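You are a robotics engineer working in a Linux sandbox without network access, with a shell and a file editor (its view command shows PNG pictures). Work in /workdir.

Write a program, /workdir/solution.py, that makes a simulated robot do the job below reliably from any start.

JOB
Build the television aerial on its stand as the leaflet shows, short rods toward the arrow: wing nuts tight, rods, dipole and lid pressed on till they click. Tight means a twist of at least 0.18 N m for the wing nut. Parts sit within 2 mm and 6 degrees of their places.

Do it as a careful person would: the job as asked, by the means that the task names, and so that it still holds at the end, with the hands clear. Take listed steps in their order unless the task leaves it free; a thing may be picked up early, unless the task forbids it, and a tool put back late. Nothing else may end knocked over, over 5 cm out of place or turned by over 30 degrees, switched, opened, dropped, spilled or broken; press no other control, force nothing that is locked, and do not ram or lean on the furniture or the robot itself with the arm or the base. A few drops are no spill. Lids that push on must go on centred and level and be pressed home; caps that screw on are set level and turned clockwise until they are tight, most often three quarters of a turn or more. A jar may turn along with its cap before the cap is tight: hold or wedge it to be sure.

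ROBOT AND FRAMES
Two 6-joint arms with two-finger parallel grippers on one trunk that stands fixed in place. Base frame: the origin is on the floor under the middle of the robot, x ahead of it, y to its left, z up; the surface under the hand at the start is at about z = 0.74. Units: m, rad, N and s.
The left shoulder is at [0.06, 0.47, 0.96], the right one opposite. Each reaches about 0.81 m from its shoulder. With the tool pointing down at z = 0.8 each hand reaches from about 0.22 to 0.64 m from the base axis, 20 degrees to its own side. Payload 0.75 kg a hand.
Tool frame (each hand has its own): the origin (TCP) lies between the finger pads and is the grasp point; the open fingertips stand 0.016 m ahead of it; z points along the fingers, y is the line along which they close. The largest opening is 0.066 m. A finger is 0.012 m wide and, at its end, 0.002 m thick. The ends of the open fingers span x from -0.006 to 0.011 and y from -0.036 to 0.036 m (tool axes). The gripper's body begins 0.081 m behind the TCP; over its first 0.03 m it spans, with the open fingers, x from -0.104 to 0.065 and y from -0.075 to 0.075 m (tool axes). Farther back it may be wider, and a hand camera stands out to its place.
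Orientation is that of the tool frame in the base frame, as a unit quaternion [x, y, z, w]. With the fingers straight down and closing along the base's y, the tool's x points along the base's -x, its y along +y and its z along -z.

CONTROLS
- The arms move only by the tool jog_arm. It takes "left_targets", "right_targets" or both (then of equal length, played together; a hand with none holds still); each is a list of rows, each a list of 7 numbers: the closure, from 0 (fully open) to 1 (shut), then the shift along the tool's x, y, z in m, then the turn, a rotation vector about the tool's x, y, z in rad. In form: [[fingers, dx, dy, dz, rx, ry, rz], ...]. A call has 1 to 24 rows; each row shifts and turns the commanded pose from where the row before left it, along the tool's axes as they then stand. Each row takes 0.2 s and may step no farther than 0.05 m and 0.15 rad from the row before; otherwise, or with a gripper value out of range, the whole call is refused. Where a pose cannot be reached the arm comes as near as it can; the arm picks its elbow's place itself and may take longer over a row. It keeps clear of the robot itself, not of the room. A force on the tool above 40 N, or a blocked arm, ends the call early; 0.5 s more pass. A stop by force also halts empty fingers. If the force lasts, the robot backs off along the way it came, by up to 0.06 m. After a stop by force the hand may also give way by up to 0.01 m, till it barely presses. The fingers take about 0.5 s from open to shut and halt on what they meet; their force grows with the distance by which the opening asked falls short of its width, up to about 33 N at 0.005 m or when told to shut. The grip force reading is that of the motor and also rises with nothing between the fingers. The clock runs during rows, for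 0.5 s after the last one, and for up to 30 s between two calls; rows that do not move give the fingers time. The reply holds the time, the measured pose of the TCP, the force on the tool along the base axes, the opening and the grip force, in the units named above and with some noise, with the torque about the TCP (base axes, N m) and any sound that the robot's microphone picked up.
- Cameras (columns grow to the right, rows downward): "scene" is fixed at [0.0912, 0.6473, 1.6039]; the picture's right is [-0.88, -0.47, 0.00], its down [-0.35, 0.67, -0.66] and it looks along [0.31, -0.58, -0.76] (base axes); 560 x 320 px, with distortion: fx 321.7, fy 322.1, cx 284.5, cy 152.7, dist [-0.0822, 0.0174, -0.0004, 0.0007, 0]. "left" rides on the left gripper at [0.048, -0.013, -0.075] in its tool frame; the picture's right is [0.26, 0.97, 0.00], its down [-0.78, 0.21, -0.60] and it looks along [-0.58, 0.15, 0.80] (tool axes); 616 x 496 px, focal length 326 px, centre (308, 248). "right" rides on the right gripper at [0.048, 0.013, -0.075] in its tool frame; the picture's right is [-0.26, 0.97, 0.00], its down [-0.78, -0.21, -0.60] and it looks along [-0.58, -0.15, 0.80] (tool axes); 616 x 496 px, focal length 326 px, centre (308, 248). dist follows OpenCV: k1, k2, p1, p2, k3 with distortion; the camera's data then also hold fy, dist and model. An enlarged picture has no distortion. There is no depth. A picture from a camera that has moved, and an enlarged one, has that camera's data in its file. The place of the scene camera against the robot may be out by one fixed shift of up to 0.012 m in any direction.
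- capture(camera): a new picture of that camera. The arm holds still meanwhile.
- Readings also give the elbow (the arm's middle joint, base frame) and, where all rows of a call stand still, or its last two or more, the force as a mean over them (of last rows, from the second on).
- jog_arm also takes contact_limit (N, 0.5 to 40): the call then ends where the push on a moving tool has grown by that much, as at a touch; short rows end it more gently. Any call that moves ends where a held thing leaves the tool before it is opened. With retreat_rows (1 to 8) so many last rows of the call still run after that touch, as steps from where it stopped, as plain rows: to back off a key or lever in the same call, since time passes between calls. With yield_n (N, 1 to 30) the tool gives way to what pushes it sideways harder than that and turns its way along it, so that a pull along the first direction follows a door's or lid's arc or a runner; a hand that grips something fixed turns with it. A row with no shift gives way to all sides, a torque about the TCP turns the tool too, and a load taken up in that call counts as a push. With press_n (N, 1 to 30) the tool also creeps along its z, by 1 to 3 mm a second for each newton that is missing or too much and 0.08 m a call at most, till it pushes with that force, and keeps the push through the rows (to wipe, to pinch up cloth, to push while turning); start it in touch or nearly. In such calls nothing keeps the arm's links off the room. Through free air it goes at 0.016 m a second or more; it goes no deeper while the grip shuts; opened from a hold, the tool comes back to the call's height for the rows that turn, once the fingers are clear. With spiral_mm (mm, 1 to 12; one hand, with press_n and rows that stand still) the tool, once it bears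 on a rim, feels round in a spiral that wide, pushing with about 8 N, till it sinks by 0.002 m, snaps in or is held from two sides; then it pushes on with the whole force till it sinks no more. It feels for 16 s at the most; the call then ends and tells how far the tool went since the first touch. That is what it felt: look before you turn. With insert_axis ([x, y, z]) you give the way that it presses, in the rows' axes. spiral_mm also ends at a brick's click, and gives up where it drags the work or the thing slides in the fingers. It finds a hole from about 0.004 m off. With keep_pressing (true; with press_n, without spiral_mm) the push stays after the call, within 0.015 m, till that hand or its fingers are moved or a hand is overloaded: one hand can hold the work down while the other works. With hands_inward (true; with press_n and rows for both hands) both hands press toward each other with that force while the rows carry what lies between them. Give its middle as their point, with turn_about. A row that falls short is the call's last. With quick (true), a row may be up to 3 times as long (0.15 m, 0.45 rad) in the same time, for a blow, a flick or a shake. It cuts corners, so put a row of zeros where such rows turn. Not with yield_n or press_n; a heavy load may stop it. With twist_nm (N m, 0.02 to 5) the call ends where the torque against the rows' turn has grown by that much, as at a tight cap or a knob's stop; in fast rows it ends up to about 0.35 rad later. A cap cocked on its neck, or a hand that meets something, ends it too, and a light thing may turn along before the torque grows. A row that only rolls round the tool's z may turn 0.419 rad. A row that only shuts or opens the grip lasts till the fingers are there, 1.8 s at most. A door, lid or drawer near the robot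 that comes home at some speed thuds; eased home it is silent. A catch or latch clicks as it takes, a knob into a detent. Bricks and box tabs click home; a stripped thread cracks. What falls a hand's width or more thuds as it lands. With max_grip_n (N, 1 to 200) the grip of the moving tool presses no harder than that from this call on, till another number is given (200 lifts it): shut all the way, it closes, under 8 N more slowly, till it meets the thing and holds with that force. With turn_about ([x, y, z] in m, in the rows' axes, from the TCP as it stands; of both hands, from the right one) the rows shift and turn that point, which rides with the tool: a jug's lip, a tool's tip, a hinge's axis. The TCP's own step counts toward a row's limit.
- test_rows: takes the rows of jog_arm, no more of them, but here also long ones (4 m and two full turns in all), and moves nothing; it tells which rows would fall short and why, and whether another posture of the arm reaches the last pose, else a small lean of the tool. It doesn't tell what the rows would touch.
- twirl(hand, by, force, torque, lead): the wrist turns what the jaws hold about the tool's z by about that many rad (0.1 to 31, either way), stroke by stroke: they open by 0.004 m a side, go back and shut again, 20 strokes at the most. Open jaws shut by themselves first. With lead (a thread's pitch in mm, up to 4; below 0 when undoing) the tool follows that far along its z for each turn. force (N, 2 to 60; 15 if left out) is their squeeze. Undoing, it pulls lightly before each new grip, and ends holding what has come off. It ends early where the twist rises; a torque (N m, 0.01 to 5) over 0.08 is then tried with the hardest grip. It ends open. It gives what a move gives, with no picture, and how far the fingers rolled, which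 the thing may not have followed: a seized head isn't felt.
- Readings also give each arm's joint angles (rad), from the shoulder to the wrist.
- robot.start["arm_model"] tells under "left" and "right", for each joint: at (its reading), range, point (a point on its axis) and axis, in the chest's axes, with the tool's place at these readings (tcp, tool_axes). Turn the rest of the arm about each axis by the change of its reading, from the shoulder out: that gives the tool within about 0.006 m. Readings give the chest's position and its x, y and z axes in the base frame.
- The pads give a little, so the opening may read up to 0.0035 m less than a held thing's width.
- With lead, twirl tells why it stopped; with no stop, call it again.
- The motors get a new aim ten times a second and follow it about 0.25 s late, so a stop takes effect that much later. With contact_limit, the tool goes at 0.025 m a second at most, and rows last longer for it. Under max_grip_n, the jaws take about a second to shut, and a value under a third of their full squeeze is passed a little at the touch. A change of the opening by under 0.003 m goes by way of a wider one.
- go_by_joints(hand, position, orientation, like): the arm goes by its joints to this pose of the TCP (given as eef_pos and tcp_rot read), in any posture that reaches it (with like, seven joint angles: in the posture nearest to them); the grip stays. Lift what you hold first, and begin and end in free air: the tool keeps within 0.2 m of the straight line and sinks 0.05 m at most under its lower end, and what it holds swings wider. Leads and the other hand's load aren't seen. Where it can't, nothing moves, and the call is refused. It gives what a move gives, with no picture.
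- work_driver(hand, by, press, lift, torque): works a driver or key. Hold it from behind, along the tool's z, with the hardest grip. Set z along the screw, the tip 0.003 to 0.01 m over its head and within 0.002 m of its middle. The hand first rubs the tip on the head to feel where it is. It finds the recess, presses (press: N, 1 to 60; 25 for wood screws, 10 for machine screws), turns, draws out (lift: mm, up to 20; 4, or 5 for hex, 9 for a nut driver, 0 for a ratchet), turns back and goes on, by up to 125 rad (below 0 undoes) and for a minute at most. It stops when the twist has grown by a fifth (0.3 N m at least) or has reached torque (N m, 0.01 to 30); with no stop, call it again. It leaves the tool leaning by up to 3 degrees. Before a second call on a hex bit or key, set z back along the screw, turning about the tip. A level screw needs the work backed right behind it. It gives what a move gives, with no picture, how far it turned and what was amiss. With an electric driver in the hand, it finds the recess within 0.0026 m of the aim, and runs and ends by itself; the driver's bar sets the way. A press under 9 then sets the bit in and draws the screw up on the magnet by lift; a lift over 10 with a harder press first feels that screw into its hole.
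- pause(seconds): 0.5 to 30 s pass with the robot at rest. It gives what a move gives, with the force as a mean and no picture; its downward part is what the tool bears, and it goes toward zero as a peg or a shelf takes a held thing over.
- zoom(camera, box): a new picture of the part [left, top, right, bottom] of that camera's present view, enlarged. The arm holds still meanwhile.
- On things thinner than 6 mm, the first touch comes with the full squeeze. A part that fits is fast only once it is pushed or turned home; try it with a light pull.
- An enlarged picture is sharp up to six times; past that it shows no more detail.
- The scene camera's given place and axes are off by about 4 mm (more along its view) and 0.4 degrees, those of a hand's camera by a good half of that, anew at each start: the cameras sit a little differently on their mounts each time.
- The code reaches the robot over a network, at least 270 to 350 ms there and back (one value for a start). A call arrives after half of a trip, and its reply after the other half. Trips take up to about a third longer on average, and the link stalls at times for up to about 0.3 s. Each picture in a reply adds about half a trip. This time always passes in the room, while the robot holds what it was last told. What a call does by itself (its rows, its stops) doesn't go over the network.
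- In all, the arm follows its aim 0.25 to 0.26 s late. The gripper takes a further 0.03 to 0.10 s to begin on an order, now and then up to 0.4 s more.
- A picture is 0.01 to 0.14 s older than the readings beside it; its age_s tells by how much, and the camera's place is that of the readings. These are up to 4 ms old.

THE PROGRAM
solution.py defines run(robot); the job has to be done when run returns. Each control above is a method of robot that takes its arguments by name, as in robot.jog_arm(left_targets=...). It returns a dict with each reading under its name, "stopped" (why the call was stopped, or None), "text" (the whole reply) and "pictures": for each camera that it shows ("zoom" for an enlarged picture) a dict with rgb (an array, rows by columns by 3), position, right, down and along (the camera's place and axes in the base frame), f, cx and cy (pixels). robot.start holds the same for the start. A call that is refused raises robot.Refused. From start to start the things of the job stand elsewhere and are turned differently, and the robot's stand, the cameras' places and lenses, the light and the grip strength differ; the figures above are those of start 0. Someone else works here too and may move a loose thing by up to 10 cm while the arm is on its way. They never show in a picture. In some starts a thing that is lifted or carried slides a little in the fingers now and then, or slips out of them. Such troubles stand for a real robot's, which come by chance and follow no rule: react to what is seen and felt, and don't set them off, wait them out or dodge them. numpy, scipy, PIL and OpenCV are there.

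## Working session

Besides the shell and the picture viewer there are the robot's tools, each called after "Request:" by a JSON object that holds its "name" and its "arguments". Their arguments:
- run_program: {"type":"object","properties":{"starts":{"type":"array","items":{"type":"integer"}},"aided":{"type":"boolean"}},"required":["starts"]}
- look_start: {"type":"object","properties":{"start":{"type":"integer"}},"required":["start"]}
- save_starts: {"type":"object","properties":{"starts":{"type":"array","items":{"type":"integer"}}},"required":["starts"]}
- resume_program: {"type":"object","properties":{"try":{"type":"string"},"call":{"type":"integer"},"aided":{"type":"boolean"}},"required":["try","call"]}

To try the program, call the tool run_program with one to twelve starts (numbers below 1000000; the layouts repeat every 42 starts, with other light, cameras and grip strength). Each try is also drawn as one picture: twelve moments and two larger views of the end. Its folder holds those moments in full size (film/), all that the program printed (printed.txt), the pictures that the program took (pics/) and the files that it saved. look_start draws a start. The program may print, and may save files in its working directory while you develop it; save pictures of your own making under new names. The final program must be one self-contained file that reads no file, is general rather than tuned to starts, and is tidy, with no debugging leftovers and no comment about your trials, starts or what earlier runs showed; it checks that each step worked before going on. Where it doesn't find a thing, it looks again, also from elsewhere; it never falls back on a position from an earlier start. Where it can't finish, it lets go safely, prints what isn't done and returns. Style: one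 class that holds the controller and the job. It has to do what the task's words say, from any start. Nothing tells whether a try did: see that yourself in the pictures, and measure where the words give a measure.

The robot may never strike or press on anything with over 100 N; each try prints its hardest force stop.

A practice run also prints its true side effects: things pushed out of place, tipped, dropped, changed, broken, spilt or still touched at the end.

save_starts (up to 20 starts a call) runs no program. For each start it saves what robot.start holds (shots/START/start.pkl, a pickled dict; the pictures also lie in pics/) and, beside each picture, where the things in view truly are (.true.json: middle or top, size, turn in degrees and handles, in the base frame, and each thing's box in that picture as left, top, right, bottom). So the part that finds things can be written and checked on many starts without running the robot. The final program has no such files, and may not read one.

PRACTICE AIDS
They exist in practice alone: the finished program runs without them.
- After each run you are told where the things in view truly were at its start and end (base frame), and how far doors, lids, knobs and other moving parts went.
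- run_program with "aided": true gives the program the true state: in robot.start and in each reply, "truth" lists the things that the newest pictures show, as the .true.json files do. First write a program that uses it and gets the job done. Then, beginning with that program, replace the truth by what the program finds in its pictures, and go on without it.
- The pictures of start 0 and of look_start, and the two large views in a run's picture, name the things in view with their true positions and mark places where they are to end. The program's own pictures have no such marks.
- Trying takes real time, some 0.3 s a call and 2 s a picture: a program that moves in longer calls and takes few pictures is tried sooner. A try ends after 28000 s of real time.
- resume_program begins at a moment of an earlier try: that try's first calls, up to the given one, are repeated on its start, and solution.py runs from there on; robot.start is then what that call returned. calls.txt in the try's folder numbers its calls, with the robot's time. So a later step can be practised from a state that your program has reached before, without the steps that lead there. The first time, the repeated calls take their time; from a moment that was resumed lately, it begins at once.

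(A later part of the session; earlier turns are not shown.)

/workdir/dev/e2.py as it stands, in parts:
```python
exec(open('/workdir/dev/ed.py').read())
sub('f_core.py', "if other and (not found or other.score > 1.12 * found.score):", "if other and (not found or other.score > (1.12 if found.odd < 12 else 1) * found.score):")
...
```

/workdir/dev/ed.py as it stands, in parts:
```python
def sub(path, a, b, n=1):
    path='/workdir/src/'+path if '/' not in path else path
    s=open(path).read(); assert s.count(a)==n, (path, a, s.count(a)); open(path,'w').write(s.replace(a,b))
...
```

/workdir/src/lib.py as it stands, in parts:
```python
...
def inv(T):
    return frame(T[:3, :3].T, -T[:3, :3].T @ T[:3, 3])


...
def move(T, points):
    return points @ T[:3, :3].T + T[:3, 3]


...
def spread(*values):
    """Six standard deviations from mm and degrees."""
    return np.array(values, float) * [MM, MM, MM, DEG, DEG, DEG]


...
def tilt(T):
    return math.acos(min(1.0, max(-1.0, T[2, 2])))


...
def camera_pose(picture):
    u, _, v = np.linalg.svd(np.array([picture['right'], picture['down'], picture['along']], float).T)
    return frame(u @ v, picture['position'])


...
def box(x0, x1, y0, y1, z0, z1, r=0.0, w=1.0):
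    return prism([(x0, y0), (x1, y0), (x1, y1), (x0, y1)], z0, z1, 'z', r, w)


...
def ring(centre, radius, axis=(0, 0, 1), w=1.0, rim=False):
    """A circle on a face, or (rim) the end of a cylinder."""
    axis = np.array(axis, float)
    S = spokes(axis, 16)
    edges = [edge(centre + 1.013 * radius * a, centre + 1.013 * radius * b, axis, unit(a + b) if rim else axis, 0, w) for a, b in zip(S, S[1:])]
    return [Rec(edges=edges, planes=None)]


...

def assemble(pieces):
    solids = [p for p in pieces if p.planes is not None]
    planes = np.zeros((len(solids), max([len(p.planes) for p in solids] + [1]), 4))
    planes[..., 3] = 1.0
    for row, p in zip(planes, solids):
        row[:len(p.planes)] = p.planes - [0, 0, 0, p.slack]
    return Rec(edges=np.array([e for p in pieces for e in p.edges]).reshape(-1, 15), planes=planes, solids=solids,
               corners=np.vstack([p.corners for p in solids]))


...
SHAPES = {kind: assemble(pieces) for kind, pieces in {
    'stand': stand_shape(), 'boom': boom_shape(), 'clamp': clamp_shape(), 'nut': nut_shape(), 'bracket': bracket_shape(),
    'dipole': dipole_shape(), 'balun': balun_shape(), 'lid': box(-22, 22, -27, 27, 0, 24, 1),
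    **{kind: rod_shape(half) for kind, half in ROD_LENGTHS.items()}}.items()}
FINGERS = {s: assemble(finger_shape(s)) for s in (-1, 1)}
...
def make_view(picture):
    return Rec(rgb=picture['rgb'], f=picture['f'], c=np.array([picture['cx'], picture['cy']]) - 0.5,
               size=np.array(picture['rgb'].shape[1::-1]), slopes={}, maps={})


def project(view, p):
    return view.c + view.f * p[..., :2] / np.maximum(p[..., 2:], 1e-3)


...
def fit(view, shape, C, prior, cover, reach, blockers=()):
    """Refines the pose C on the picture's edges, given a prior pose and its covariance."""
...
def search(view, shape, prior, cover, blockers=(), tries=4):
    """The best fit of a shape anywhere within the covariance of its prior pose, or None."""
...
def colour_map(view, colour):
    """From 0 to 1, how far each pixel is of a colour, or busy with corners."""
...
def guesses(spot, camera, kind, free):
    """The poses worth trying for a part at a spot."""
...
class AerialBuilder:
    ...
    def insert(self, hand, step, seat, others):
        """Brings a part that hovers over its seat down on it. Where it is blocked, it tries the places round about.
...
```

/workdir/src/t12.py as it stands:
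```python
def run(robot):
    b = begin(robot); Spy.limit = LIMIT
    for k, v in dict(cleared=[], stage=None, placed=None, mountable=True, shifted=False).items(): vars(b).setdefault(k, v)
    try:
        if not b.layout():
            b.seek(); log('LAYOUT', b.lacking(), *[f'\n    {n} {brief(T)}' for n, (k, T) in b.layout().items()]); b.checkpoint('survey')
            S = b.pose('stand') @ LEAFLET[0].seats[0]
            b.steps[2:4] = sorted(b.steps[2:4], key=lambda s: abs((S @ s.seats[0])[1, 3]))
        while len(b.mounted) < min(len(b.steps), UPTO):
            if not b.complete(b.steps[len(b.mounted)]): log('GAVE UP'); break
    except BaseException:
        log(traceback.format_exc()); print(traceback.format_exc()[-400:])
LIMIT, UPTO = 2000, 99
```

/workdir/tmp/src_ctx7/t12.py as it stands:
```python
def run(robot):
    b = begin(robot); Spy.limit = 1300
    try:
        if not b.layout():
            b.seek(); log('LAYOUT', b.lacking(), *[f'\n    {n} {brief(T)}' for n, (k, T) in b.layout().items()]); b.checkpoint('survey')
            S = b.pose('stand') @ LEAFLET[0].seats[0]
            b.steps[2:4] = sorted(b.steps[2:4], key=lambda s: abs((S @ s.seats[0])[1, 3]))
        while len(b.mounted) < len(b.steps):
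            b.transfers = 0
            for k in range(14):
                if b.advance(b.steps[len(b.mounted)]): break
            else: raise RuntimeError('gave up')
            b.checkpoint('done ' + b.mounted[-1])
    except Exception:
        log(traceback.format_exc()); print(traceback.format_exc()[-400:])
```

View /workdir/tmp/a.png

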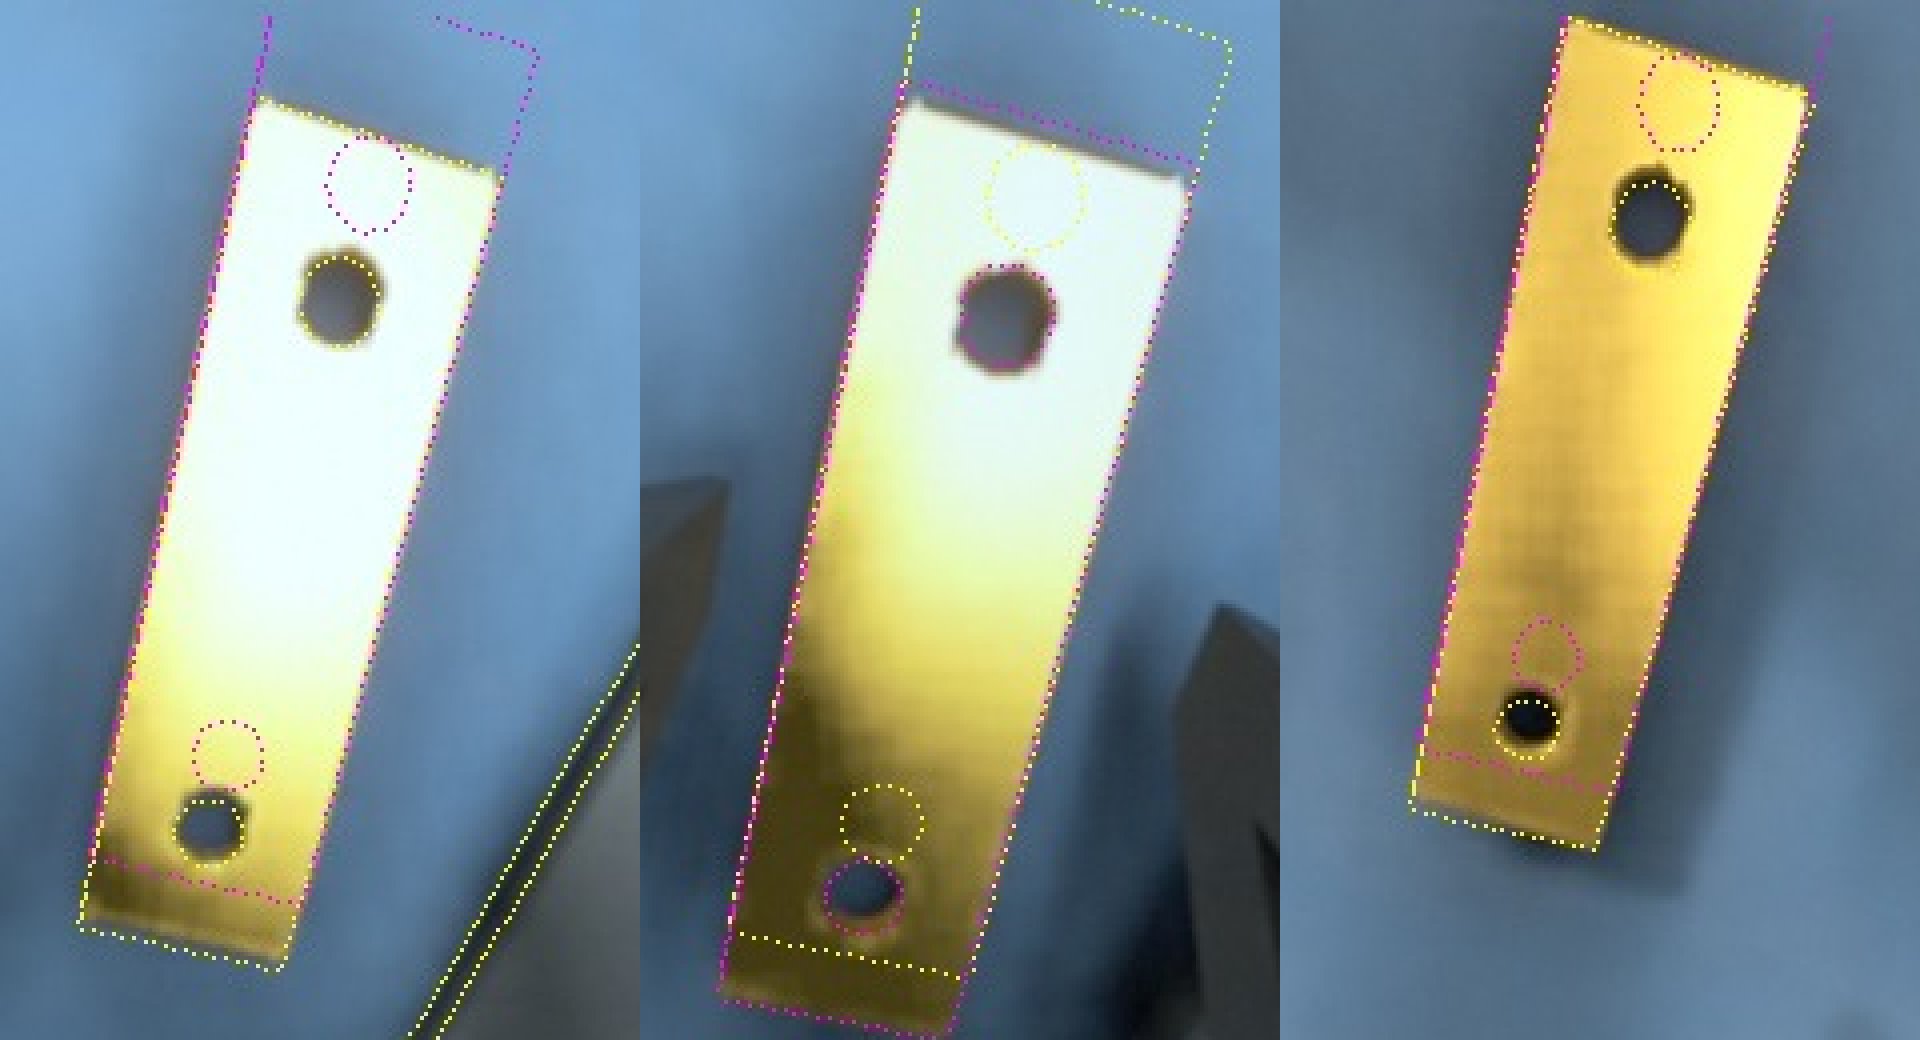

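```bash
cd /workdir; cp -r src tmp/src_ctx8; python - <<'E'
exec(open('/workdir/dev/ed.py').read())
sub('src/b_prim.py','''    return Rec(edges=np.array([e for p in pieces for e in p.edges]).reshape(-1, 15), planes=planes, solids=solids,
               corners=np.vstack([p.corners for p in solids]))''','''    edges = np.array([e for p in pieces for e in p.edges if not seam(e, planes)]).reshape(-1, 15)
    return Rec(edges=edges, planes=planes, solids=solids, corners=np.vstack([p.corners for p in solids]))''')
sub('src/b_prim.py','''def assemble(pieces):''','''def seam(e, planes):
    """Whether a sharp edge is only where two solids meet flush."""
    inside = lambda way: ((planes @ np.append((e[:3] + e[3:6]) / 2 + 0.5e-3 * way, -1)).max(1) < 0).any()
    pairs = ((e[6:9], e[9:12]), (e[9:12], e[6:9]))
    return not e[12] and abs(e[6:9] @ e[9:12]) < 0.1 and any(inside(a - b) and not inside(a + b) for a, b in pairs)


def assemble(pieces):''')
E
./src/mk.sh t12.py; cat src/mk.sh; cat dev/s1all.sh; cat runs/033_start5/pics/045_left.json 2>/dev/null; ls runs/033_start5/pics | sed -n 30,50p; python - <<'E'
import sys; sys.path.insert(0,'/workdir/src')
import importlib.util
def load(p):
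    s=importlib.util.spec_from_file_location('m',p); m=importlib.util.module_from_spec(s); s.loader.exec_module(m); return m
a=load('/workdir/tmp/src_ctx8/lib.py'); b=load('/workdir/src/lib.py')
for k in a.SHAPES: print(k,len(a.SHAPES[k].edges),len(b.SHAPES[k].edges))
print(len(a.FINGERS[1].edges),len(b.FINGERS[1].edges))
E
```

```text
#!/bin/bash
cd /workdir/src; cat a_base.py b_prim.py c_parts.py d_vision.py $(ls e_*.py 2>/dev/null) f_core.py $(ls g_*.py h_*.py i_*.py 2>/dev/null) z_dev.py > lib.py; cat lib.py $1 > ../solution.py
cd /workdir; export OMP_NUM_THREADS=1 OPENBLAS_NUM_THREADS=1; ./src/mk.sh t10.py; python dev/s1.py 0 1 2 6 7 9 > tmp/o1 2>&1 &  python dev/s1.py 10 12 13 14 16 19 > tmp/o2 2>&1; wait; cat tmp/o1 tmp/o2
039_right.png
042_right.json
042_right.png
044_right.json
044_right.png
047_right.json
047_right.png
049_right.json
049_right.png
054_left.json
054_left.png
057_left.json
057_left.png
060_left.json
060_left.png
062_left.json
062_left.png
071_left.json
071_left.png
083_right.json
083_right.png
stand 117 117
boom 190 190
clamp 68 60
nut 102 102
bracket 208 170
dipole 82 82
balun 56 56
lid 12 12
reflector 110 110
red 110 110
yellow 110 110
green 110 110
12 11
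```

```bash
cd /workdir; df -h . | tail -1; cat > dev/c1.py <<'E'
import sys,glob,json; sys.path.insert(0,'/workdir/src')
from lib import *
import lib
def load(p):
    j=json.load(open(p[:-3]+'json')); j['rgb']=cv2.imread(p)[...,::-1].copy()
    j.setdefault('f',j.get('fx')); return j
cases=[]
for p in sorted(glob.glob('runs/033_start*/pics/*_[lr]*.png')):
    pic=load(p); v=make_view(pic); cam=camera_pose(pic)
    if cam[2,3]>0.92: continue
    m=colour_map(v,'yellow')
    if m.sum()<3500: continue
    ys,xs=np.nonzero(m>0.5); uv=np.array([np.median(xs),np.median(ys)])
    v.free=np.ones(m.shape,bool)
    spot=Rec(view=v,uv=uv)
    P=[T for T in guesses(spot,cam,'clamp',v.free) if tilt(T)<0.1]
    best=None
    for T in P:
        f=search(v,SHAPES['clamp'],inv(cam)@T,np.diag(spread(10,10,8,5,5,5)**2),(),10)
        if f and (not best or f.score>best.score): best=f
    if best and best.score>0.5 and (np.abs(project(v,move(best.C,SHAPES['clamp'].corners))-v.size/2)<v.size/2).all():
        print(p,round(best.score,2)); cases.append((p,v,best.C))
pickle.dump([(p,C) for p,v,C in cases],open('tmp/clampcases.pkl','wb'))
def shape(L,W,r=3.5):
    return assemble(box(-L, L, -W, W, 9, 12) + box(-L, L, -W, -7.9, 0, 9) + box(-L, L, 7.9, W, 0, 9)+ ring((25, 0, 12), r) + ring((-25, 0, 12), r))
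for L in (37,37.5,38,38.5):
    row=[]
    for W in (10.6,10.8,11,11.2,11.4,11.6):
        S=shape(L,W); row.append(np.mean([fit(v,S,C,C,np.diag(spread(3,3,5,3,3,3)**2),6).score for p,v,C in cases]))
    print(L,np.round(row,3).tolist())
E
python dev/c1.py
```

```text
/dev/vda        252G  3.4G   78G   5% /
runs/033_start1/pics/079_left.png 0.66
runs/033_start1/pics/081_left.png 0.6
runs/033_start1/pics/093_left.png 0.56
runs/033_start1/pics/250_left.png 0.69
runs/033_start1/pics/252_left.png 0.63
runs/033_start2/pics/117_left.png 0.69
runs/033_start2/pics/119_left.png 0.65
runs/033_start3/pics/112_left.png 0.56
runs/033_start3/pics/114_left.png 0.68
runs/033_start5/pics/062_left.png 0.57
runs/033_start5/pics/173_left.png 0.59
runs/033_start5/pics/227_left.png 0.65
runs/033_start5/pics/230_left.png 0.61
runs/033_start5/pics/232_left.png 0.53
runs/033_start5/pics/333_left.png 0.72
runs/033_start5/pics/335_left.png 0.61
runs/033_start5/pics/350_left.png 0.57
37 [0.564, 0.637, 0.662, 0.643, 0.595, 0.544]
37.5 [0.499, 0.586, 0.652, 0.66, 0.636, 0.572]
38 [0.472, 0.526, 0.613, 0.657, 0.658, 0.594]
38.5 [0.471, 0.498, 0.555, 0.62, 0.665, 0.658]
```

```bash
cd /workdir; cat > dev/c2.py <<'E'
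import sys,glob,json; sys.path.insert(0,'/workdir/src')
from lib import *
def load(p):
    j=json.load(open(p[:-3]+'json')); j['rgb']=cv2.imread(p)[...,::-1].copy()
    j.setdefault('f',j.get('fx')); return j
cases=[(p,make_view(load(p)),C) for p,C in pickle.load(open('tmp/clampcases.pkl','rb'))]
def shape(L,W,r=3.5,w=3):
    return assemble(box(-L, L, -W, W, 9, 12) + box(-L, L, -W, -7.9, 0, 9) + box(-L, L, 7.9, W, 0, 9)+ ring((25, 0, 12), r,w=w) + ring((-25, 0, 12), r,w=w))
ev=lambda S: round(np.mean([fit(v,S,C,C,np.diag(spread(3,3,5,3,3,3)**2),6).score for p,v,C in cases]),3)
for r in (3.3,3.5,3.7,3.9): print(r,ev(shape(37.5,11.1,r)))
for L in (36.5,37,37.25,37.5,38):
    print(L,[float(ev(shape(L,W,3.6))) for W in (10.8,11,11.1,11.2,11.4)])
E
python dev/c2.py; grep -h "gripped" -B3 runs/033_start*/log.txt | grep -A3 -E "clamp" | grep gripped | cut -c1-120
```

```text
3.3 0.532
3.5 0.568
3.7 0.596
3.9 0.592
36.5 [0.531, 0.543, 0.542, 0.529, 0.493]
37 [0.537, 0.57, 0.569, 0.561, 0.515]
37.25 [0.532, 0.575, 0.579, 0.572, 0.526]
37.5 [0.523, 0.572, 0.586, 0.583, 0.547]
38 [0.494, 0.553, 0.567, 0.581, 0.578]
[50] gripped F [5.9, -3.8, -0.6] M [0.05, 0.1, -0.04] w 0.0215 32.9 lag [ -2.  37. -11.   8.  14.  -4.] tool [538.4 103.
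[151] gripped F [-0.1, -0.6, 5.9] M [-0.06, 0.05, -0.02] w 0.022 33.0 lag [  3.  -4. -16.   4.   9.  -1.] tool [348.9 11
[204] gripped F [-9.7, 6.5, 1.7] M [-0.11, 0.03, -0.18] w 0.0022 33.6 lag [ 12. -13.  21.  10.   4. -14.] tool [392.4  9
[283] gripped F [-5.9, 3.2, 10.1] M [0.22, 0.21, 0.18] w 0.022 33.3 lag [ 10. -20.   9.   3.   5.   0.] tool [408.3 104.
```

```bash
cd /workdir; grep -h -o -E "reply [a-z_]+ .*" runs/*/log.txt | sed -E 's/[0-9]+(\.[0-9]+)?/N/g' | sort | uniq -c | sort -rn | cut -c1-260 | head -30; grep -l -E "thud|left the|slipp" runs/*/log.txt; sed -n '/^\[150\]/,/^\[156\]/p' runs/033_start5/log.txt | cut -c1-250
```

```text
     47 reply jog_arm None ['stops so far: N, the hardest at N N']
      5 reply jog_arm stopped in row N (left hand): it sank and bears again, or is held from two sides; the commanded pose is now the measured one ['the left tool went since the first touch: [N, -N, -N]', 'stopped in row N (left hand): it sank and bears again,
      4 reply jog_arm stopped in row N (right hand): the held thing left the tool; the commanded pose is now the measured one ['stopped in row N (right hand): the held thing left the tool; the commanded pose is now the measured one']
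      3 reply jog_arm stopped in row N (right hand): the torque grew by the amount asked; the commanded pose is now the measured one ['stopped in row N (right hand): the torque grew by the amount asked; the commanded pose is now the measured one']
      3 reply jog_arm stopped in row N (left hand): the torque grew by the amount asked; the commanded pose is now the measured one ['stopped in row N (left hand): the torque grew by the amount asked; the commanded pose is now the measured one']
      3 reply jog_arm stopped in row N (left hand): the force on the tool passed its limit at N N (the readings are from after the stop); the commanded pose is now the measured one ['stopped in row N (left hand): the force on the tool passed its limit at N N (
      3 reply go_by_joints None ['stops so far: N, the hardest at N N']
      2 reply jog_arm stopped in row N (left hand): the force on the tool passed its limit at N N (the readings are from after the stop); the commanded pose is now the measured one ['stops so far: N, the hardest at N N', 'stopped in row N (left hand): the forc
      2 reply jog_arm None ['left hand out of reach, approached as far as the arm can: row N (row N: the arm is stretched; short by N m and N rad)']
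      1 reply twirl the grip shut on nothing ['fingers rolled: N', 'strokes: N', 'stopped: the grip shut on nothing']
      1 reply twirl None ['fingers rolled: N', 'strokes: N']
      1 reply jog_arm stopped in row N (left hand): the held thing left the tool; the commanded pose is now the measured one ['stopped in row N (left hand): the held thing left the tool; the commanded pose is now the measured one']
      1 reply jog_arm stopped in row N (left hand): the held thing left the tool; the commanded pose is now the measured one ['heard: thud', 'stopped in row N (left hand): the held thing left the tool; the commanded pose is now the measured one']
      1 reply jog_arm stopped in row N (left hand): it sank and bears again, or is held from two sides; the commanded pose is now the measured one ['the left tool went since the first touch: [N, N, -N]', 'stopped in row N (left hand): it sank and bears again, 
      1 reply jog_arm None ['left hand out of reach, approached as far as the arm can: row N (row N: joint N at its end (N is at the shoulder); short by N m and N rad)']
      1 reply jog_arm None ['heard: thud']
runs/028_start2/log.txt
runs/028_start3/log.txt
runs/032_start3/log.txt
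runs/032_start4/log.txt
runs/033_start1/log.txt
runs/033_start3/log.txt
runs/033_start5/log.txt
[150]    grasp error [-1.   0.1  0.3 -0.4 -0.4 -0. ]
[151] gripped F [-0.1, -0.6, 5.9] M [-0.06, 0.05, -0.02] w 0.022 33.0 lag [  3.  -4. -16.   4.   9.  -1.] tool [348.9 110.4 765.2]
[152] mount clamp left cost 0.4 ['boom', 'stand']
[152] travel left 33 spare 0 [14. 17.]
[153]    reply jog_arm stopped in row 11 (left hand): the held thing left the tool; the commanded pose is now the measured one ['heard: thud', 'stopped in row 11 (left hand): the held thing left the tool; the commanded pose is now the measured one']
[153] SETBACK RuntimeError('the hand was stopped on its way') 
[153] travel left 9 spare 0 [30. 30.]
[155] travel left 15 spare 0 [30. 30.]
[157] travel left 9 spare 0 [30. 30.]
[159] travel left 6 spare 0 [30. 30.]
[161] travel left 18 spare 0 [30. 30.]
[163] travel left 15 spare 0 [30. 30.]
[165] travel left 20 spare 0 [30. 30.]
[167] travel left 16 spare 0 [30. 30.]
[169] travel left 22 spare 0 [30. 30.]
[170] travel right 26 spare 0 [30. 30.]
[173] travel right 10 spare 0 [30. 30.]
[175] travel right 28 spare 0 [30. 30.]
[178] travel right 15 spare 0 [30. 30.]
[180] travel right 21 spare 0 [30. 30.]
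[182] travel right 17 spare 0 [30. 30.]
[184]   spot [460. 529.] view 7 1.2 []
[184]   spot [451. 527.] view 6 1.19 []
[184]   spot [403. 100.] view 2 1.18 ['clamp 0.88 t12', 'clamp 0.78 t156']
[184]   spot [399.  89.] view 8 1.16 ['clamp 0.88 t8', 'clamp 0.96 t178']
[184]   spot [399. 110.] view 8 1.14 ['clamp 0.80 t11', 'clamp 0.94 t177']
[184]   spot [526. 699.] view 7 1.11 []
[184]   spot [530. 595.] view 7 1.02 []
[184]   spot [436. 588.] view 7 1.0 ['clamp -0.23 t105']
[184]   spot [399. 130.] view 4 0.99 ['clamp 0.41 t7', 'clamp 0.70 t172']
[184]   spot [427. 574.] view 6 0.94 []
[184] travel right 20 spare 0 [30. 30.]
[185] travel left 27 spare 0 [30. 30.]
[188] travel left 7 spare 0 [30. 28.]
[190]   spot [399. 116.] view 14 1.21 ['clamp 1.43 t12', 'clamp 1.81 t171']
[190]   fit clamp ok score 0.62 odd 0.4 share 1.00 away [-0.  -0.1  0.9  5.3 -0.7  0.1]
[190]   fit clamp ok score 0.56 odd 0.6 share 1.00 away [-1.1 -1.2 -0.3  0.2 -0.  -0.2]
[190]   fit clamp ok score 0.41 odd 11.2 share 1.00 away [ 0.6 -1.   1.8 -0.6 -2.8 -0.7]
[190]   fit clamp ok score 0.64 odd 4.2 share 0.39 away [-0.7  0.1  0.5 -0.1 -1.2 -0.4]
[190]   fit clamp ok score 0.46 odd 1.7 share 1.00 away [ 1.   1.5  0.3 -0.1 -0.5  0. ]
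[190]   fit clamp ok score 0.61 odd 1.3 share 0.38 away [-0.1  0.4 -0.5  0.5 -0.3 -0.1]
[190]   fit clamp ok score 0.68 odd 1.4 share 1.00 away [ 1.2  1.2  0.  -0.2 -0.   0.1]
[190]   fit clamp ok score 0.60 odd 7.8 share 0.42 away [ 0.8  1.1  1.   1.5 -0.1 -0.2]
[190]   fit clamp ok score 0.60 odd 1.9 share 1.00 away [ 0.1 -0.4  0.8  0.  -0.4  0.2]
[190] accepted clamp 1.81 [400.8 110.9 759. ] yaw 68.5 up [-0.2 -1.4] 8 low 746
[190] SETBACK RuntimeError('there is no way to take the clamp') 
[190] travel left 8 spare 0 [28. 30.]
[192] travel left 4 spare 0 [30. 30.]
[194]   spot [399. 130.] view 0 1.0 ['clamp 0.46 t14']
[194]   fit clamp ok score 0.51 odd 3.3 share 1.00 away [ 2.5  0.6  8.   4.4 -4.7  0.7]
[194]   fit clamp ok score 0.37 odd 28.8 share 1.00 away [-1.2 -1.3 -4.8  2.8  6.2 -1.4]
[194] accepted clamp 0.46 [399.5 112.8 748.4] yaw 92.7 up [  9.6 -12.4] 1 low 738
[194] WAY clamp left 8.1 staged (0, 16)
[194] travel left 25 spare 0 [30. 20.]
[197]   fit clamp ok score 0.59 odd 28.8 share 1.00 away [ 4.  -0.4  0.8  5.3  0.4 -0.7]
[197]   wide clamp ok score 0.63 odd 1.3 share 1.00 away [ 4.3  0.4  2.   7.1 -0.6 -0.1]
[197]   fit stand ok score 0.57 odd 2.0 share 0.67 away [-1.3 -0.9  0.2 -0.1 -0.1 -0.3]
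[197]   fit nut 2 ok score 0.38 odd 7.6 share 1.00 away [ 1.1  1.4 -1.  -0.4 -0.1 -0.2]
[197]   fit balun none
[197] take clamp left change [ 1.3 -0.9  1.   2.5  1.8 -1.2] opening 0.038 lean 13
[197] WAY clamp left 8.2 staged (0, 24)
[197] travel left 7 spare 0 [23. 25.]
[199]   fit clamp ok score 0.60 odd 8.4 share 1.00 away [-0.1  0.7  0.3  2.9 -0.8  0.4]
[199]   wide clamp ok score 0.62 odd 0.5 share 1.00 away [ 0.4  1.1  0.7  3.9 -3.3  1.8]
[199]   fit stand ok score 0.58 odd 1.6 share 0.69 away [-0.6 -0.3  0.2  0.1  0.1 -0.1]
[199]   fit nut 2 ok score 0.38 odd 2.1 share 1.00 away [ 0.3  0.  -0.3 -0.3 -0.  -0.2]
[199]   fit balun none
[199] take clamp left change [-0.7 -0.1 -0.1 -0.5  0.2 -0.1] opening 0.04 lean 23
[201]   fit clamp ok score 0.49 odd 4.9 share 1.00 away [ 0.1  0.1 -0.3  1.3  0.1 -0.1]
[201]   wide clamp ok score 0.53 odd 0.8 share 1.00 away [-0.2  1.   0.9  2.9  0.8 -0.5]
[202]    settle [-0.9 -1.1  0.1] [ 0.2 -0.1  0.1]
[203]    grasp error [-0.5 -0.6 -1.   0.1 -0.   0.4]
[204] gripped F [-9.7, 6.5, 1.7] M [-0.11, 0.03, -0.18] w 0.0022 33.6 lag [ 12. -13.  21.  10.   4. -14.] tool [392.4  99.5 767.3]
[207] SETBACK RuntimeError('the fingers have missed the clamp') 
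[207] travel left 14 spare 0 [21. 30.]
[209] travel left 4 spare 0 [30. 30.]
[211]   spot [400. 134.] view 1 0.34 ['clamp 0.25 t15', 'clamp 0.20 t168']
[211] travel left 13 spare 0 [30. 30.]
[213] travel left 4 spare 0 [30. 30.]
[215] travel left 9 spare 0 [30. 30.]
[217] travel left 17 spare 0 [30. 30.]
[219] travel left 12 spare 0 [30. 30.]
[221] travel left 15 spare 0 [30. 30.]
[223] travel left 18 spare 0 [30. 30.]
[225] travel left 13 spare 0 [30. 30.]
[227] travel left 22 spare 0 [30. 30.]
[228] travel right 27 spare 0 [30. 30.]
[231] travel right 10 spare 0 [30. 30.]
[233] travel right 28 spare 0 [30. 30.]
[236] travel right 15 spare 0 [30. 30.]
[238] travel right 21 spare 0 [30. 30.]
[240] travel right 17 spare 0 [30. 30.]
[242]   spot [463. 528.] view 9 1.57 ['clamp -0.21 t15']
[242]   spot [461. 513.] view 7 1.43 ['clamp -0.30 t18']
[242]   spot [460. 715.] view 9 1.38 []
[242]   spot [446. 717.] view 8 1.36 []
[242]   spot [591. 626.] view 8 1.12 []
[242]   spot [591. 628.] view 9 1.04 []
[242]   spot [519. 702.] view 9 0.96 []
[242]   spot [522. 702.] view 8 0.94 []
[242]   spot [587. 663.] view 9 0.93 []
[242]   spot [436. 578.] view 7 0.91 []
[242] travel right 20 spare 0 [30. 30.]
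[243] travel left 13 spare 0 [30. 30.]
[245] travel left 11 spare 0 [30. 30.]
[247]   spot [458. 525.] view 17 1.46 []
[247]   spot [454. 525.] view 16 1.42 []
[247]   spot [434. 570.] view 17 1.12 []
[247] travel left 6 spare 0 [30. 30.]
[249] travel left 9 spare 0 [30. 30.]
[251]   spot [454. 727.] view 19 1.6 []
[251]   spot [452. 724.] view 18 1.59 []
[251]   spot [571. 671.] view 18 1.3 []
[251] travel left 10 spare 0 [30. 30.]
[253] travel left 4 spare 0 [30. 30.]
[255]   spot [462. 710.] view 21 1.44 []
[255]   spot [463. 716.] view 20 1.33 []
[255]   spot [588. 624.] view 20 1.32 []
[255] travel left 4 spare 0 [30. 30.]
[257] travel left 7 spare 0 [30. 30.]
[259]   spot [457. 710.] view 23 1.65 []
[259]   spot [589. 624.] view 23 1.4 []
[259]   spot [590. 667.] view 22 1.3 []
[259] travel left 11 spare 0 [30. 30.]
[261] travel left 11 spare 0 [30. 30.]
[263]   spot [460. 542.] view 25 1.25 []
[263]   spot [433. 570.] view 25 1.23 []
[263]   spot [432. 566.] view 24 1.19 []
[263] travel left 18 spare 0 [30. 30.]
[265] travel left 15 spare 0 [30. 30.]
[267]   spot [579. 628.] view 26 1.47 []
[267]   spot [452. 708.] view 26 1.28 []
[267]   spot [571. 631.] view 27 1.18 []
[267] travel left 13 spare 0 [30. 30.]
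[269] travel left 7 spare 0 [30. 30.]
[271]   spot [574. 628.] view 29 1.32 []
[271]   spot [446. 706.] view 28 1.25 []
[271]   spot [428. 576.] view 29 1.11 []
[271] travel left 38 spare 0 [30. 30.]
[274] travel left 12 spare 0 [30. 30.]
[276]   spot [444. 523.] view 31 1.27 []
[276]   spot [400.  94.] view 31 0.77 ['clamp 2.03 t5', 'clamp 1.73 t176']
[276]   fit clamp ok score 0.49 odd 1.0 share 0.83 away [-2.6 -0.4 -1.2  0.2  7.1 -2.8]
[276]   fit clamp ok score 0.65 odd 10.4 share 0.91 away [-2.1  0.9 -4.1  0.  -1.2  0.8]
[276]   fit clamp ok score 0.50 odd 5.2 share 0.80 away [-0.9 -2.  -0.3 -0.3  0.4 -0.1]
[276]   fit clamp ok score 0.74 odd 6.7 share 0.72 away [ 0.1  1.1 -2.4 -0.1 -1.4  0.5]
[276]   fit clamp ok score 0.55 odd 4.4 share 0.75 away [-0.9 -1.  -0.5  0.5  0.4  0. ]
[276]   fit clamp ok score 0.55 odd 4.2 share 0.81 away [-0.2 -2.1  0.5 -1.  -0.3 -0. ]
[276]   fit clamp ok score 0.70 odd 2.6 share 0.34 away [ 0.2  1.6 -0.4  0.1 -0.6  0.2]
[276]   fit clamp ok score 0.57 odd 2.5 share 0.80 away [-0.9  0.   0.2 -0.9 -0.1  0.1]
[276]   fit clamp ok score 0.40 odd 2.1 share 0.70 away [-1.2  0.7  1.3 -0.1 -0.2  0.4]
[276]   fit clamp ok score 0.36 odd 4.2 share 0.79 away [-1.5  0.9 -2.1  0.4  0.6 -0.3]
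[276]   fit clamp ok score 0.48 odd 8.8 share 0.82 away [ 0.1 -2.1  0.2  0.8 -0.2 -0. ]
[276] accepted clamp 2.03 [408.3 108.5 738.7] yaw 89.3 up [2.7 0. ] 10 low 738
[276] WAY clamp left 12.4 staged (-48, -8)
[276] travel left 18 spare 0 [30. 21.]
[278]   fit clamp ok score 0.49 odd 12.5 share 0.78 away [-1.2 -3.1  2.1  1.9 -0.2  0.8]
[278]   wide clamp ok score 0.53 odd 0.8 share 0.75 away [-1.4 -4.6 -0.1  3.2  3.8 -2.8]
[278]   fit stand ok score 0.64 odd 17.3 share 0.69 away [ 0.7  2.2 -0.9  0.1  0.1 -0.8]
[278]   fit nut 2 BAD score 0.08 odd 0.0 share 1.00 away [-0. -0. -0. -0.  0. -0.]
[278]   fit balun none
[278] take clamp left change [-1.  -2.5  0.5  3.3  3.7 -2.5] opening 0.063 lean 27
[280]   fit clamp ok score 0.40 odd 1.1 share 0.81 away [ 0.1  0.1 -0.5  0.1 -0.7  0.9]
[280]   wide clamp ok score 0.44 odd 3.5 share 0.81 away [ 2.8 -2.1 -4.   2.5 -4.7  4.2]
[281]    settle [ 1.   0.1 -1. ] [-0.1  0.  -0.3]
[282]    grasp error [-0.1 -1.6 -8.7  0.3 -0.1 -0.6]
[283] gripped F [-5.9, 3.2, 10.1] M [0.22, 0.21, 0.18] w 0.022 33.3 lag [ 10. -20.   9.   3.   5.   0.] tool [408.3 104.1 766.4]
[284] travel left 60 spare -11 [-2. 22.]
[288]   fit clamp ok score 0.30 odd 13.2 share 0.97 away [ 1.5 -0.2 -3.5 -0.7 -0.6 -4.4]
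[288]   wide clamp ok score 0.35 odd 1.9 share 0.96 away [-6.1  0.4 -2.7 -0.4 -5.5 -4.6]
[288]    doubt []
[293] WAY clamp left 0.7 direct (0, 0)
[293] travel left 25 spare 0 [23. 12.]
[296]   fit clamp ok score 0.73 odd 32.2 share 1.00 away [  2.1  -0.3 -11.    1.6  -0.4  -1.2]
[296]   wide clamp ok score 0.76 odd 6.5 share 1.00 away [  2.1  -0.1 -11.2   2.6  -0.4  -1.2]
[296]   fit bracket ok score 0.32 odd 2.3 share 0.34 away [-1.2 -0.3  0.   0.2  0.1  0.2]
[296] take clamp left change [  2.9   0.3 -10.8   2.5  -0.5  -1.3] opening 0.036 lean 16
[298]   fit clamp ok score 0.60 odd 2.4 share 1.00 away [0.2 0.5 0.7 0.9 1.  0.2]
[298]   wide clamp ok score 0.61 odd 0.4 share 1.00 away [0.2 0.5 0.9 1.2 1.5 0.3]
[299]    settle [-1.8  1.3 -1. ] [-0.2  0.1 -0.1]
[300]    settle [-1.5  1.4 -0.6] [ 0.1  0.  -0.4]
[301]    settle [ 0.8  0.2 -0.7] [-0.4 -0.3 -0. ]
[302]    grasp error [ 0.7 -0.8 -8.2  0.2  0.3 -0.2]
[303]    reply jog_arm stopped in row 1 (left hand): the force on the tool passed its limit at 53 N (the readings are from after the stop); the commanded pose is now the measured one ['stopped in row 1 (left hand): the force on the tool passed its li
[303] gripped F [1.7, -0.6, 4.4] M [-0.06, 0.02, -0.01] w 0.03 0.1 lag [0. 0. 0. 0. 0. 0.] tool [268.8 252.2 762.5]
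[306] SETBACK RuntimeError('the fingers have missed the clamp') 
[306] travel left 11 spare 0 [18. 30.]
[308] travel left 11 spare 0 [30. 30.]
[310]   spot [268. 243.] view 0 1.52 ['clamp 0.56 t10']
[310]   fit clamp ok score 0.49 odd 4.2 share 1.00 away [-2.4 -0.7  8.4 -6.1  7.4  1.2]
[310]   fit clamp ok score 0.46 odd 14.2 share 1.00 away [ 1.5  1.1 -1.1 -1.2 -0.6 -1.5]
[310] accepted clamp 0.56 [266.4 262.2 750.3] yaw -89.3 up [  9.7 -16.2] 1 low 738
[310] WAY clamp left 0.6 direct (0, 0)
[310] travel left 28 spare 0 [30. 30.]
[313]   fit clamp ok score 0.43 odd 22.3 share 1.00 away [ 2.4  0.7 -6.3 -0.6 -8.  -2.4]
[313]   wide clamp ok score 0.60 odd 5.9 share 1.00 away [  4.    0.5  -6.8  -1.4 -15.3  -2.1]
[313] take clamp left change [  5.2   2.9  -2.3   9.2 -16.3  -0.7] opening 0.036 lean 16
[313] WAY clamp left 1.0 direct (0, 0)
[313] travel left 11 spare 0 [30. 16.]
[315]   fit clamp ok score 0.44 odd 5.5 share 1.00 away [ 3.  -0.2  1.1 -0.4  0.1  0.3]
[315]   wide clamp ok score 0.49 odd 0.3 share 1.00 away [ 2.7 -0.4  1.7 -1.4  1.4  0.2]
[315] take clamp left change [3.5 0.1 1.1 0.5 0.1 0.2] opening 0.036 lean 16
[317]   fit clamp ok score 0.42 odd 0.5 share 1.00 away [ 0.4  0.1 -0.1 -0.  -0.2  0.2]
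[317]   wide clamp ok score 0.45 odd 0.5 share 1.00 away [-2.7  0.1  0.1 -0.3 -0.1  0.1]
[318]    settle [ 2.   0.2 -1.5] [-0.1  0.2 -0. ]
[319]    settle [-0.3 -0.7 -0.7] [-0.7  0.1  0.2]
[320]    grasp error [-0.5  0.8 -0.5 -0.1 -0.3  0. ]
[321] gripped F [2.0, -3.3, 12.4] M [0.15, 0.17, 0.09] w 0.0213 33.5 lag [  7. -11.  -1.   7.   7.   4.] tool [268.2 254.4 767.4]
[322] mount clamp left cost 0.5 ['boom', 'stand']
[322] travel left 41 spare 0 [13. 17.]
[325]   fit clamp ok score 0.36 odd 2.6 share 1.00 away [ 1.5  0.2 -0.3  0.  -0.3 -0.1]
[325]   wide clamp ok score 0.36 odd 0.1 share 1.00 away [ 1.6  0.2 -0.2  0.5 -0.5 -0.1]
[325]   fit boom BAD score 0.09 odd 1.2 share 0.34 away [-0.7 -0.2 -0.6  0.   0.2  0.3]
[325]   fit boom BAD score 0.18 odd 1.1 share 0.36 away [-2.4  0.1  0.1  0.   0.2  0.9]
[325]   fit stand BAD score 0.08 odd 3.3 share 0.29 away [ 0.  -5.1 -0.5 -0.2 -0.  -1.4]
[325]    doubt [4.3 4.3 1.1 1.3 0.5 1.3]
[325] travel left 6 spare 0 [12. 17.]
[327]   fit clamp ok score 0.38 odd 0.7 share 1.00 away [-0.1 -0.1 -0.2 -0.6 -0.  -0. ]
[327]   wide clamp ok score 0.35 odd 0.1 share 1.00 away [ 0.7 -0.   0.2 -0.8 -1.5  0.6]
[327]   fit boom BAD score 0.24 odd 22.3 share 0.40 away [ 5.7 -1.5  2.1 -0.2  0.2 -5.1]
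[327]   fit boom ok score 0.25 odd 16.7 share 0.40 away [ 5.3 -1.6  2.7 -0.2  0.3 -5.3]
[327]   fit stand BAD score 0.07 odd 0.4 share 0.46 away [ 0.1  0.2 -0.3  0.1 -0.  -0.1]
[327]    doubt [0.7 0.4 0.6 0.9 0.5 0.2]
[327] travel left 2 spare 0 [12. 17.]
[330]   fit clamp ok score 0.35 odd 0.7 share 1.00 away [ 0.1 -0.  -0.   0.  -0.2  0. ]
[330]   wide clamp ok score 0.37 odd 0.0 share 1.00 away [ 0.3 -0.1 -0.1 -0.2 -0.8  0.1]
[330]   fit boom BAD score 0.10 odd 8.6 share 0.39 away [ 0.5 -1.2  0.7  0.  -0.1 -0.4]
[330]   fit boom BAD score 0.20 odd 7.7 share 0.39 away [ 4.6  4.6  0.3  0.   0.1 -2.7]
[330]   fit stand ok score 0.26 odd 1.1 share 0.27 away [ 0.  -3.5 -0.   0.   0.  -0.8]
[330]    doubt [4.1 0.5 0.7 0.9 0.4 0.3] lean 17 room 0.002448473471050981 in hand [ 1.8  0.  -0.6 -0.6 -0.7 -0. ]
[330] CHECKPOINT hover clamp t 900.8 cpu 296 wall 00:28:32
[330]    settle [-2.7 -2.2 -3.6] [-0.1 -0.6  0.5]
[331]    settle [ 0.3  0.3 -4.5] [-1.1  0.1  0.4]
[332] lower [ 0.4  0.8 14.9  1.6 -0.2 -0.1] F [-7.0, 5.5, -0.9] M [0.03, 0.06, -0.01] w 0.0213 33.1 lag [ 4. -2. 12. -0.  6.  5.] tool [453.5  15.7 875.6]
[333] lower [ 0.  -0.2  9.3  1.7 -0.3 -0. ] F [-8.1, 8.3, -0.8] M [0.08, 0.12, -0.06] w 0.0213 33.2 lag [ 4.  2.  6. -1. 11.  5.] tool [454.5  15.2 870.1]
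[334] lower [-2.  -1.   8.2  1.6  0.2  0.2] F [-7.9, 6.8, -1.2] M [0.0, -0.04, 0.0] w 0.0213 32.4 lag [4. 0. 6. 1. 3. 5.] tool [455.1  13.2 868.9]
[335] lower [ 1.1  0.2  2.4  2.1 -0.6  0.1] F [2.4, -2.0, 0.9] M [-0.03, 0.03, -0.03] w 0.0213 32.7 lag [ 3.  2. 11.  3. -6.  4.] tool [454.2  16.1 863.1]
[336] lower [ 0.7 -0.   1.9  2.1 -0.7 -0. ] F [-7.7, 7.7, -1.5] M [-0.01, -0.07, 0.01] w 0.0213 32.8 lag [ 4.  2.  2. -5. 13. 10.] tool [454.5  15.6 862.6]
[337] lower [-0.2  0.6 -1.8  2.5 -0.5 -0.1] F [-6.9, 6.8, -1.0] M [0.09, 0.07, -0.05] w 0.0213 32.8 lag [ 3.  3.  2. -2. 14.  6.] tool [453.9  14.8 858.9]
[338] lower [-1.  -1.4 -3.3  2.1 -0.1  0.1] F [1.4, -1.2, 0.8] M [0.08, 0.12, -0.03] w 0.0213 33.5 lag [ 2. -1.  5.  5.  5. -1.] tool [455.7  14.  857.5]
[339] lower [ 0.3 -0.3 -5.8  2.4 -0.4  0.1] F [-0.3, -0.6, 0.0] M [-0.05, -0.02, 0.03] w 0.0213 32.3 lag [ 1. -5. 12.  4. -7.  2.] tool [454.8  15.2 854.9]
[339] PECK clamp [0. 0.] [ 0.3 -0.3 -5.8  2.4 -0.4  0.1] False None
[340]    TRUTH {'name': 'boom clamp', 'centre': [0.456, 0.016, 0.842], 'yaw': 84.0, 'tilt': 176, 'foot_top_z': [0.835, 0.849]}
[343] CHECKPOINT set clamp t 917.2 cpu 296 wall 00:28:56
[345]   fit boom ok score 0.34 odd 19.2 share 0.70 away [-0.3  9.3  0.7 -0.1  0.1 -0.2]
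[345]   fit stand BAD score 0.04 odd 0.8 share 0.65 away [-0.3 -0.3  0.2  0.1  0.1 -0. ]
[345]   fit clamp ok score 0.27 odd 17.2 share 0.90 away [ 0.8  4.2  0.8 -0.2 -1.3  0.4]
[345]   wide clamp ok score 0.33 odd 6.8 share 1.00 away [ 2.8  7.6 10.  -4.7 -1.2 -0. ]
[345] PLACED clamp True [ 2.4  7.6  9.8 -4.7 -1.2 -0. ] False
[346] SETBACK RuntimeError('the clamp has not stayed on its seat') 
[346] travel left 14 spare 0 [21. 30.]
[348] travel left 10 spare 0 [30. 30.]
[350] travel left 13 spare 0 [30. 30.]
[352] travel left 9 spare 0 [30. 30.]
[354] travel left 13 spare 0 [30. 30.]
[356] travel left 17 spare 0 [30. 30.]
[358] travel left 20 spare 0 [30. 30.]
[360] travel left 16 spare 0 [30. 30.]
[362] travel left 22 spare 0 [30. 30.]
[363] travel right 31 spare 0 [30. 30.]
[366] travel right 14 spare 0 [30. 30.]
[368] travel right 28 spare 0 [30. 30.]
[371] travel right 15 spare 0 [30. 30.]
[373] travel right 21 spare 0 [30. 30.]
[375] travel right 17 spare 0 [30. 30.]
[377]   spot [462. 525.] view 7 1.21 []
[377]   spot [454. 523.] view 6 1.2 []
[377]   spot [533. 695.] view 7 1.14 []
[377]   spot [532. 592.] view 7 1.06 []
[377]   spot [574. 608.] view 5 1.0 ['clamp -0.21 t18']
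[377]   spot [438. 585.] view 7 1.0 ['clamp -0.23 t90']
[377]   spot [586. 623.] view 7 0.98 []
[377]   spot [564. 614.] view 6 0.96 []
[377]   spot [430. 570.] view 6 0.95 []
[377]   spot [488. 541.] view 5 0.94 []
[377] travel right 20 spare 0 [30. 30.]
[378] Traceback (most recent call last):
  File "solution.py", line 2196, in run
    if not b.complete(b.steps[len(b.mounted)]): log('GAVE UP'); break
           ~~~~~~~~~~^^^^^^^^^^^^^^^^^^^^^^^^^
  File "solution.py", line 2106, in complete
    setbacks += not self.attempt(self.advance, step)
                    ~~~~~~~~~~~~^^^^^^^^^^^^^^^^^^^^
  File "solution.py", line 2093, in attempt
    action(*arguments)
    ~~~~~~^^^^^^^^^^^^
  File "solution.py", line 2076, in advance
    self.seek(step.kind)
    ~~~~~~~~~^^^^^^^^^^^
  File "solution.py", line 1696, in seek
    self.examine(views, self.recognise(views, 10), 8)
    ~~~~~~~~~~~~^^^^^^^^^^^^^^^^^^^^^^^^^^^^^^^^^^^^^
  File "solution.py", line 1679, in examine
    self.look_down(views, spot.place, 0.2)
    ~~~~~~~~~~~~~~^^^^^^^^^^^^^^^^^^^^^^^^
  File "solution.py", line 1659, in look_down
    self.park(OTHER[hand])
    ~~~~~~~~~^^^^^^^^^^^^^
  File "solution.py", line 1507, in park
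    self.travel(hand, q)
    ~~~~~~~~~~~^^^^^^^^^
  File "solution.py", line 1501, in travel
    if not self.follow(hand, best.path, quick=True):
           ~~~~~~~~~~~^^^^^^^^^^^^^^^^^^^^^^^^^^^^^
  File "solution.py", line 1263, in follow
    if self.call('jog_arm', **self.rows(hand, aims[k:k + 24], closure), **options)['stopped']:
       ~~~~~~~~~^^^^^^^^^^^^^^^^^^^^^^^^^^^^^^^^^^^^^^^^^^^^^^^^^^^^^^^^^^^^^^^^^^
  File "solution.py", line 1201, in call
    self.reply = getattr(self.robot, control)(**arguments)
                 ~~~~~~~~~~~~~~~~~~~~~~~~~~~~^^^^^^^^^^^^^
  File "solution.py", line 2127, in g
    if r.get('time_s', 0) > Spy.limit: raise SystemExit('time limit')
                                       ^^^^^^^^^^^^^^^^^^^^^^^^^^^^^^
SystemExit: time limit
```

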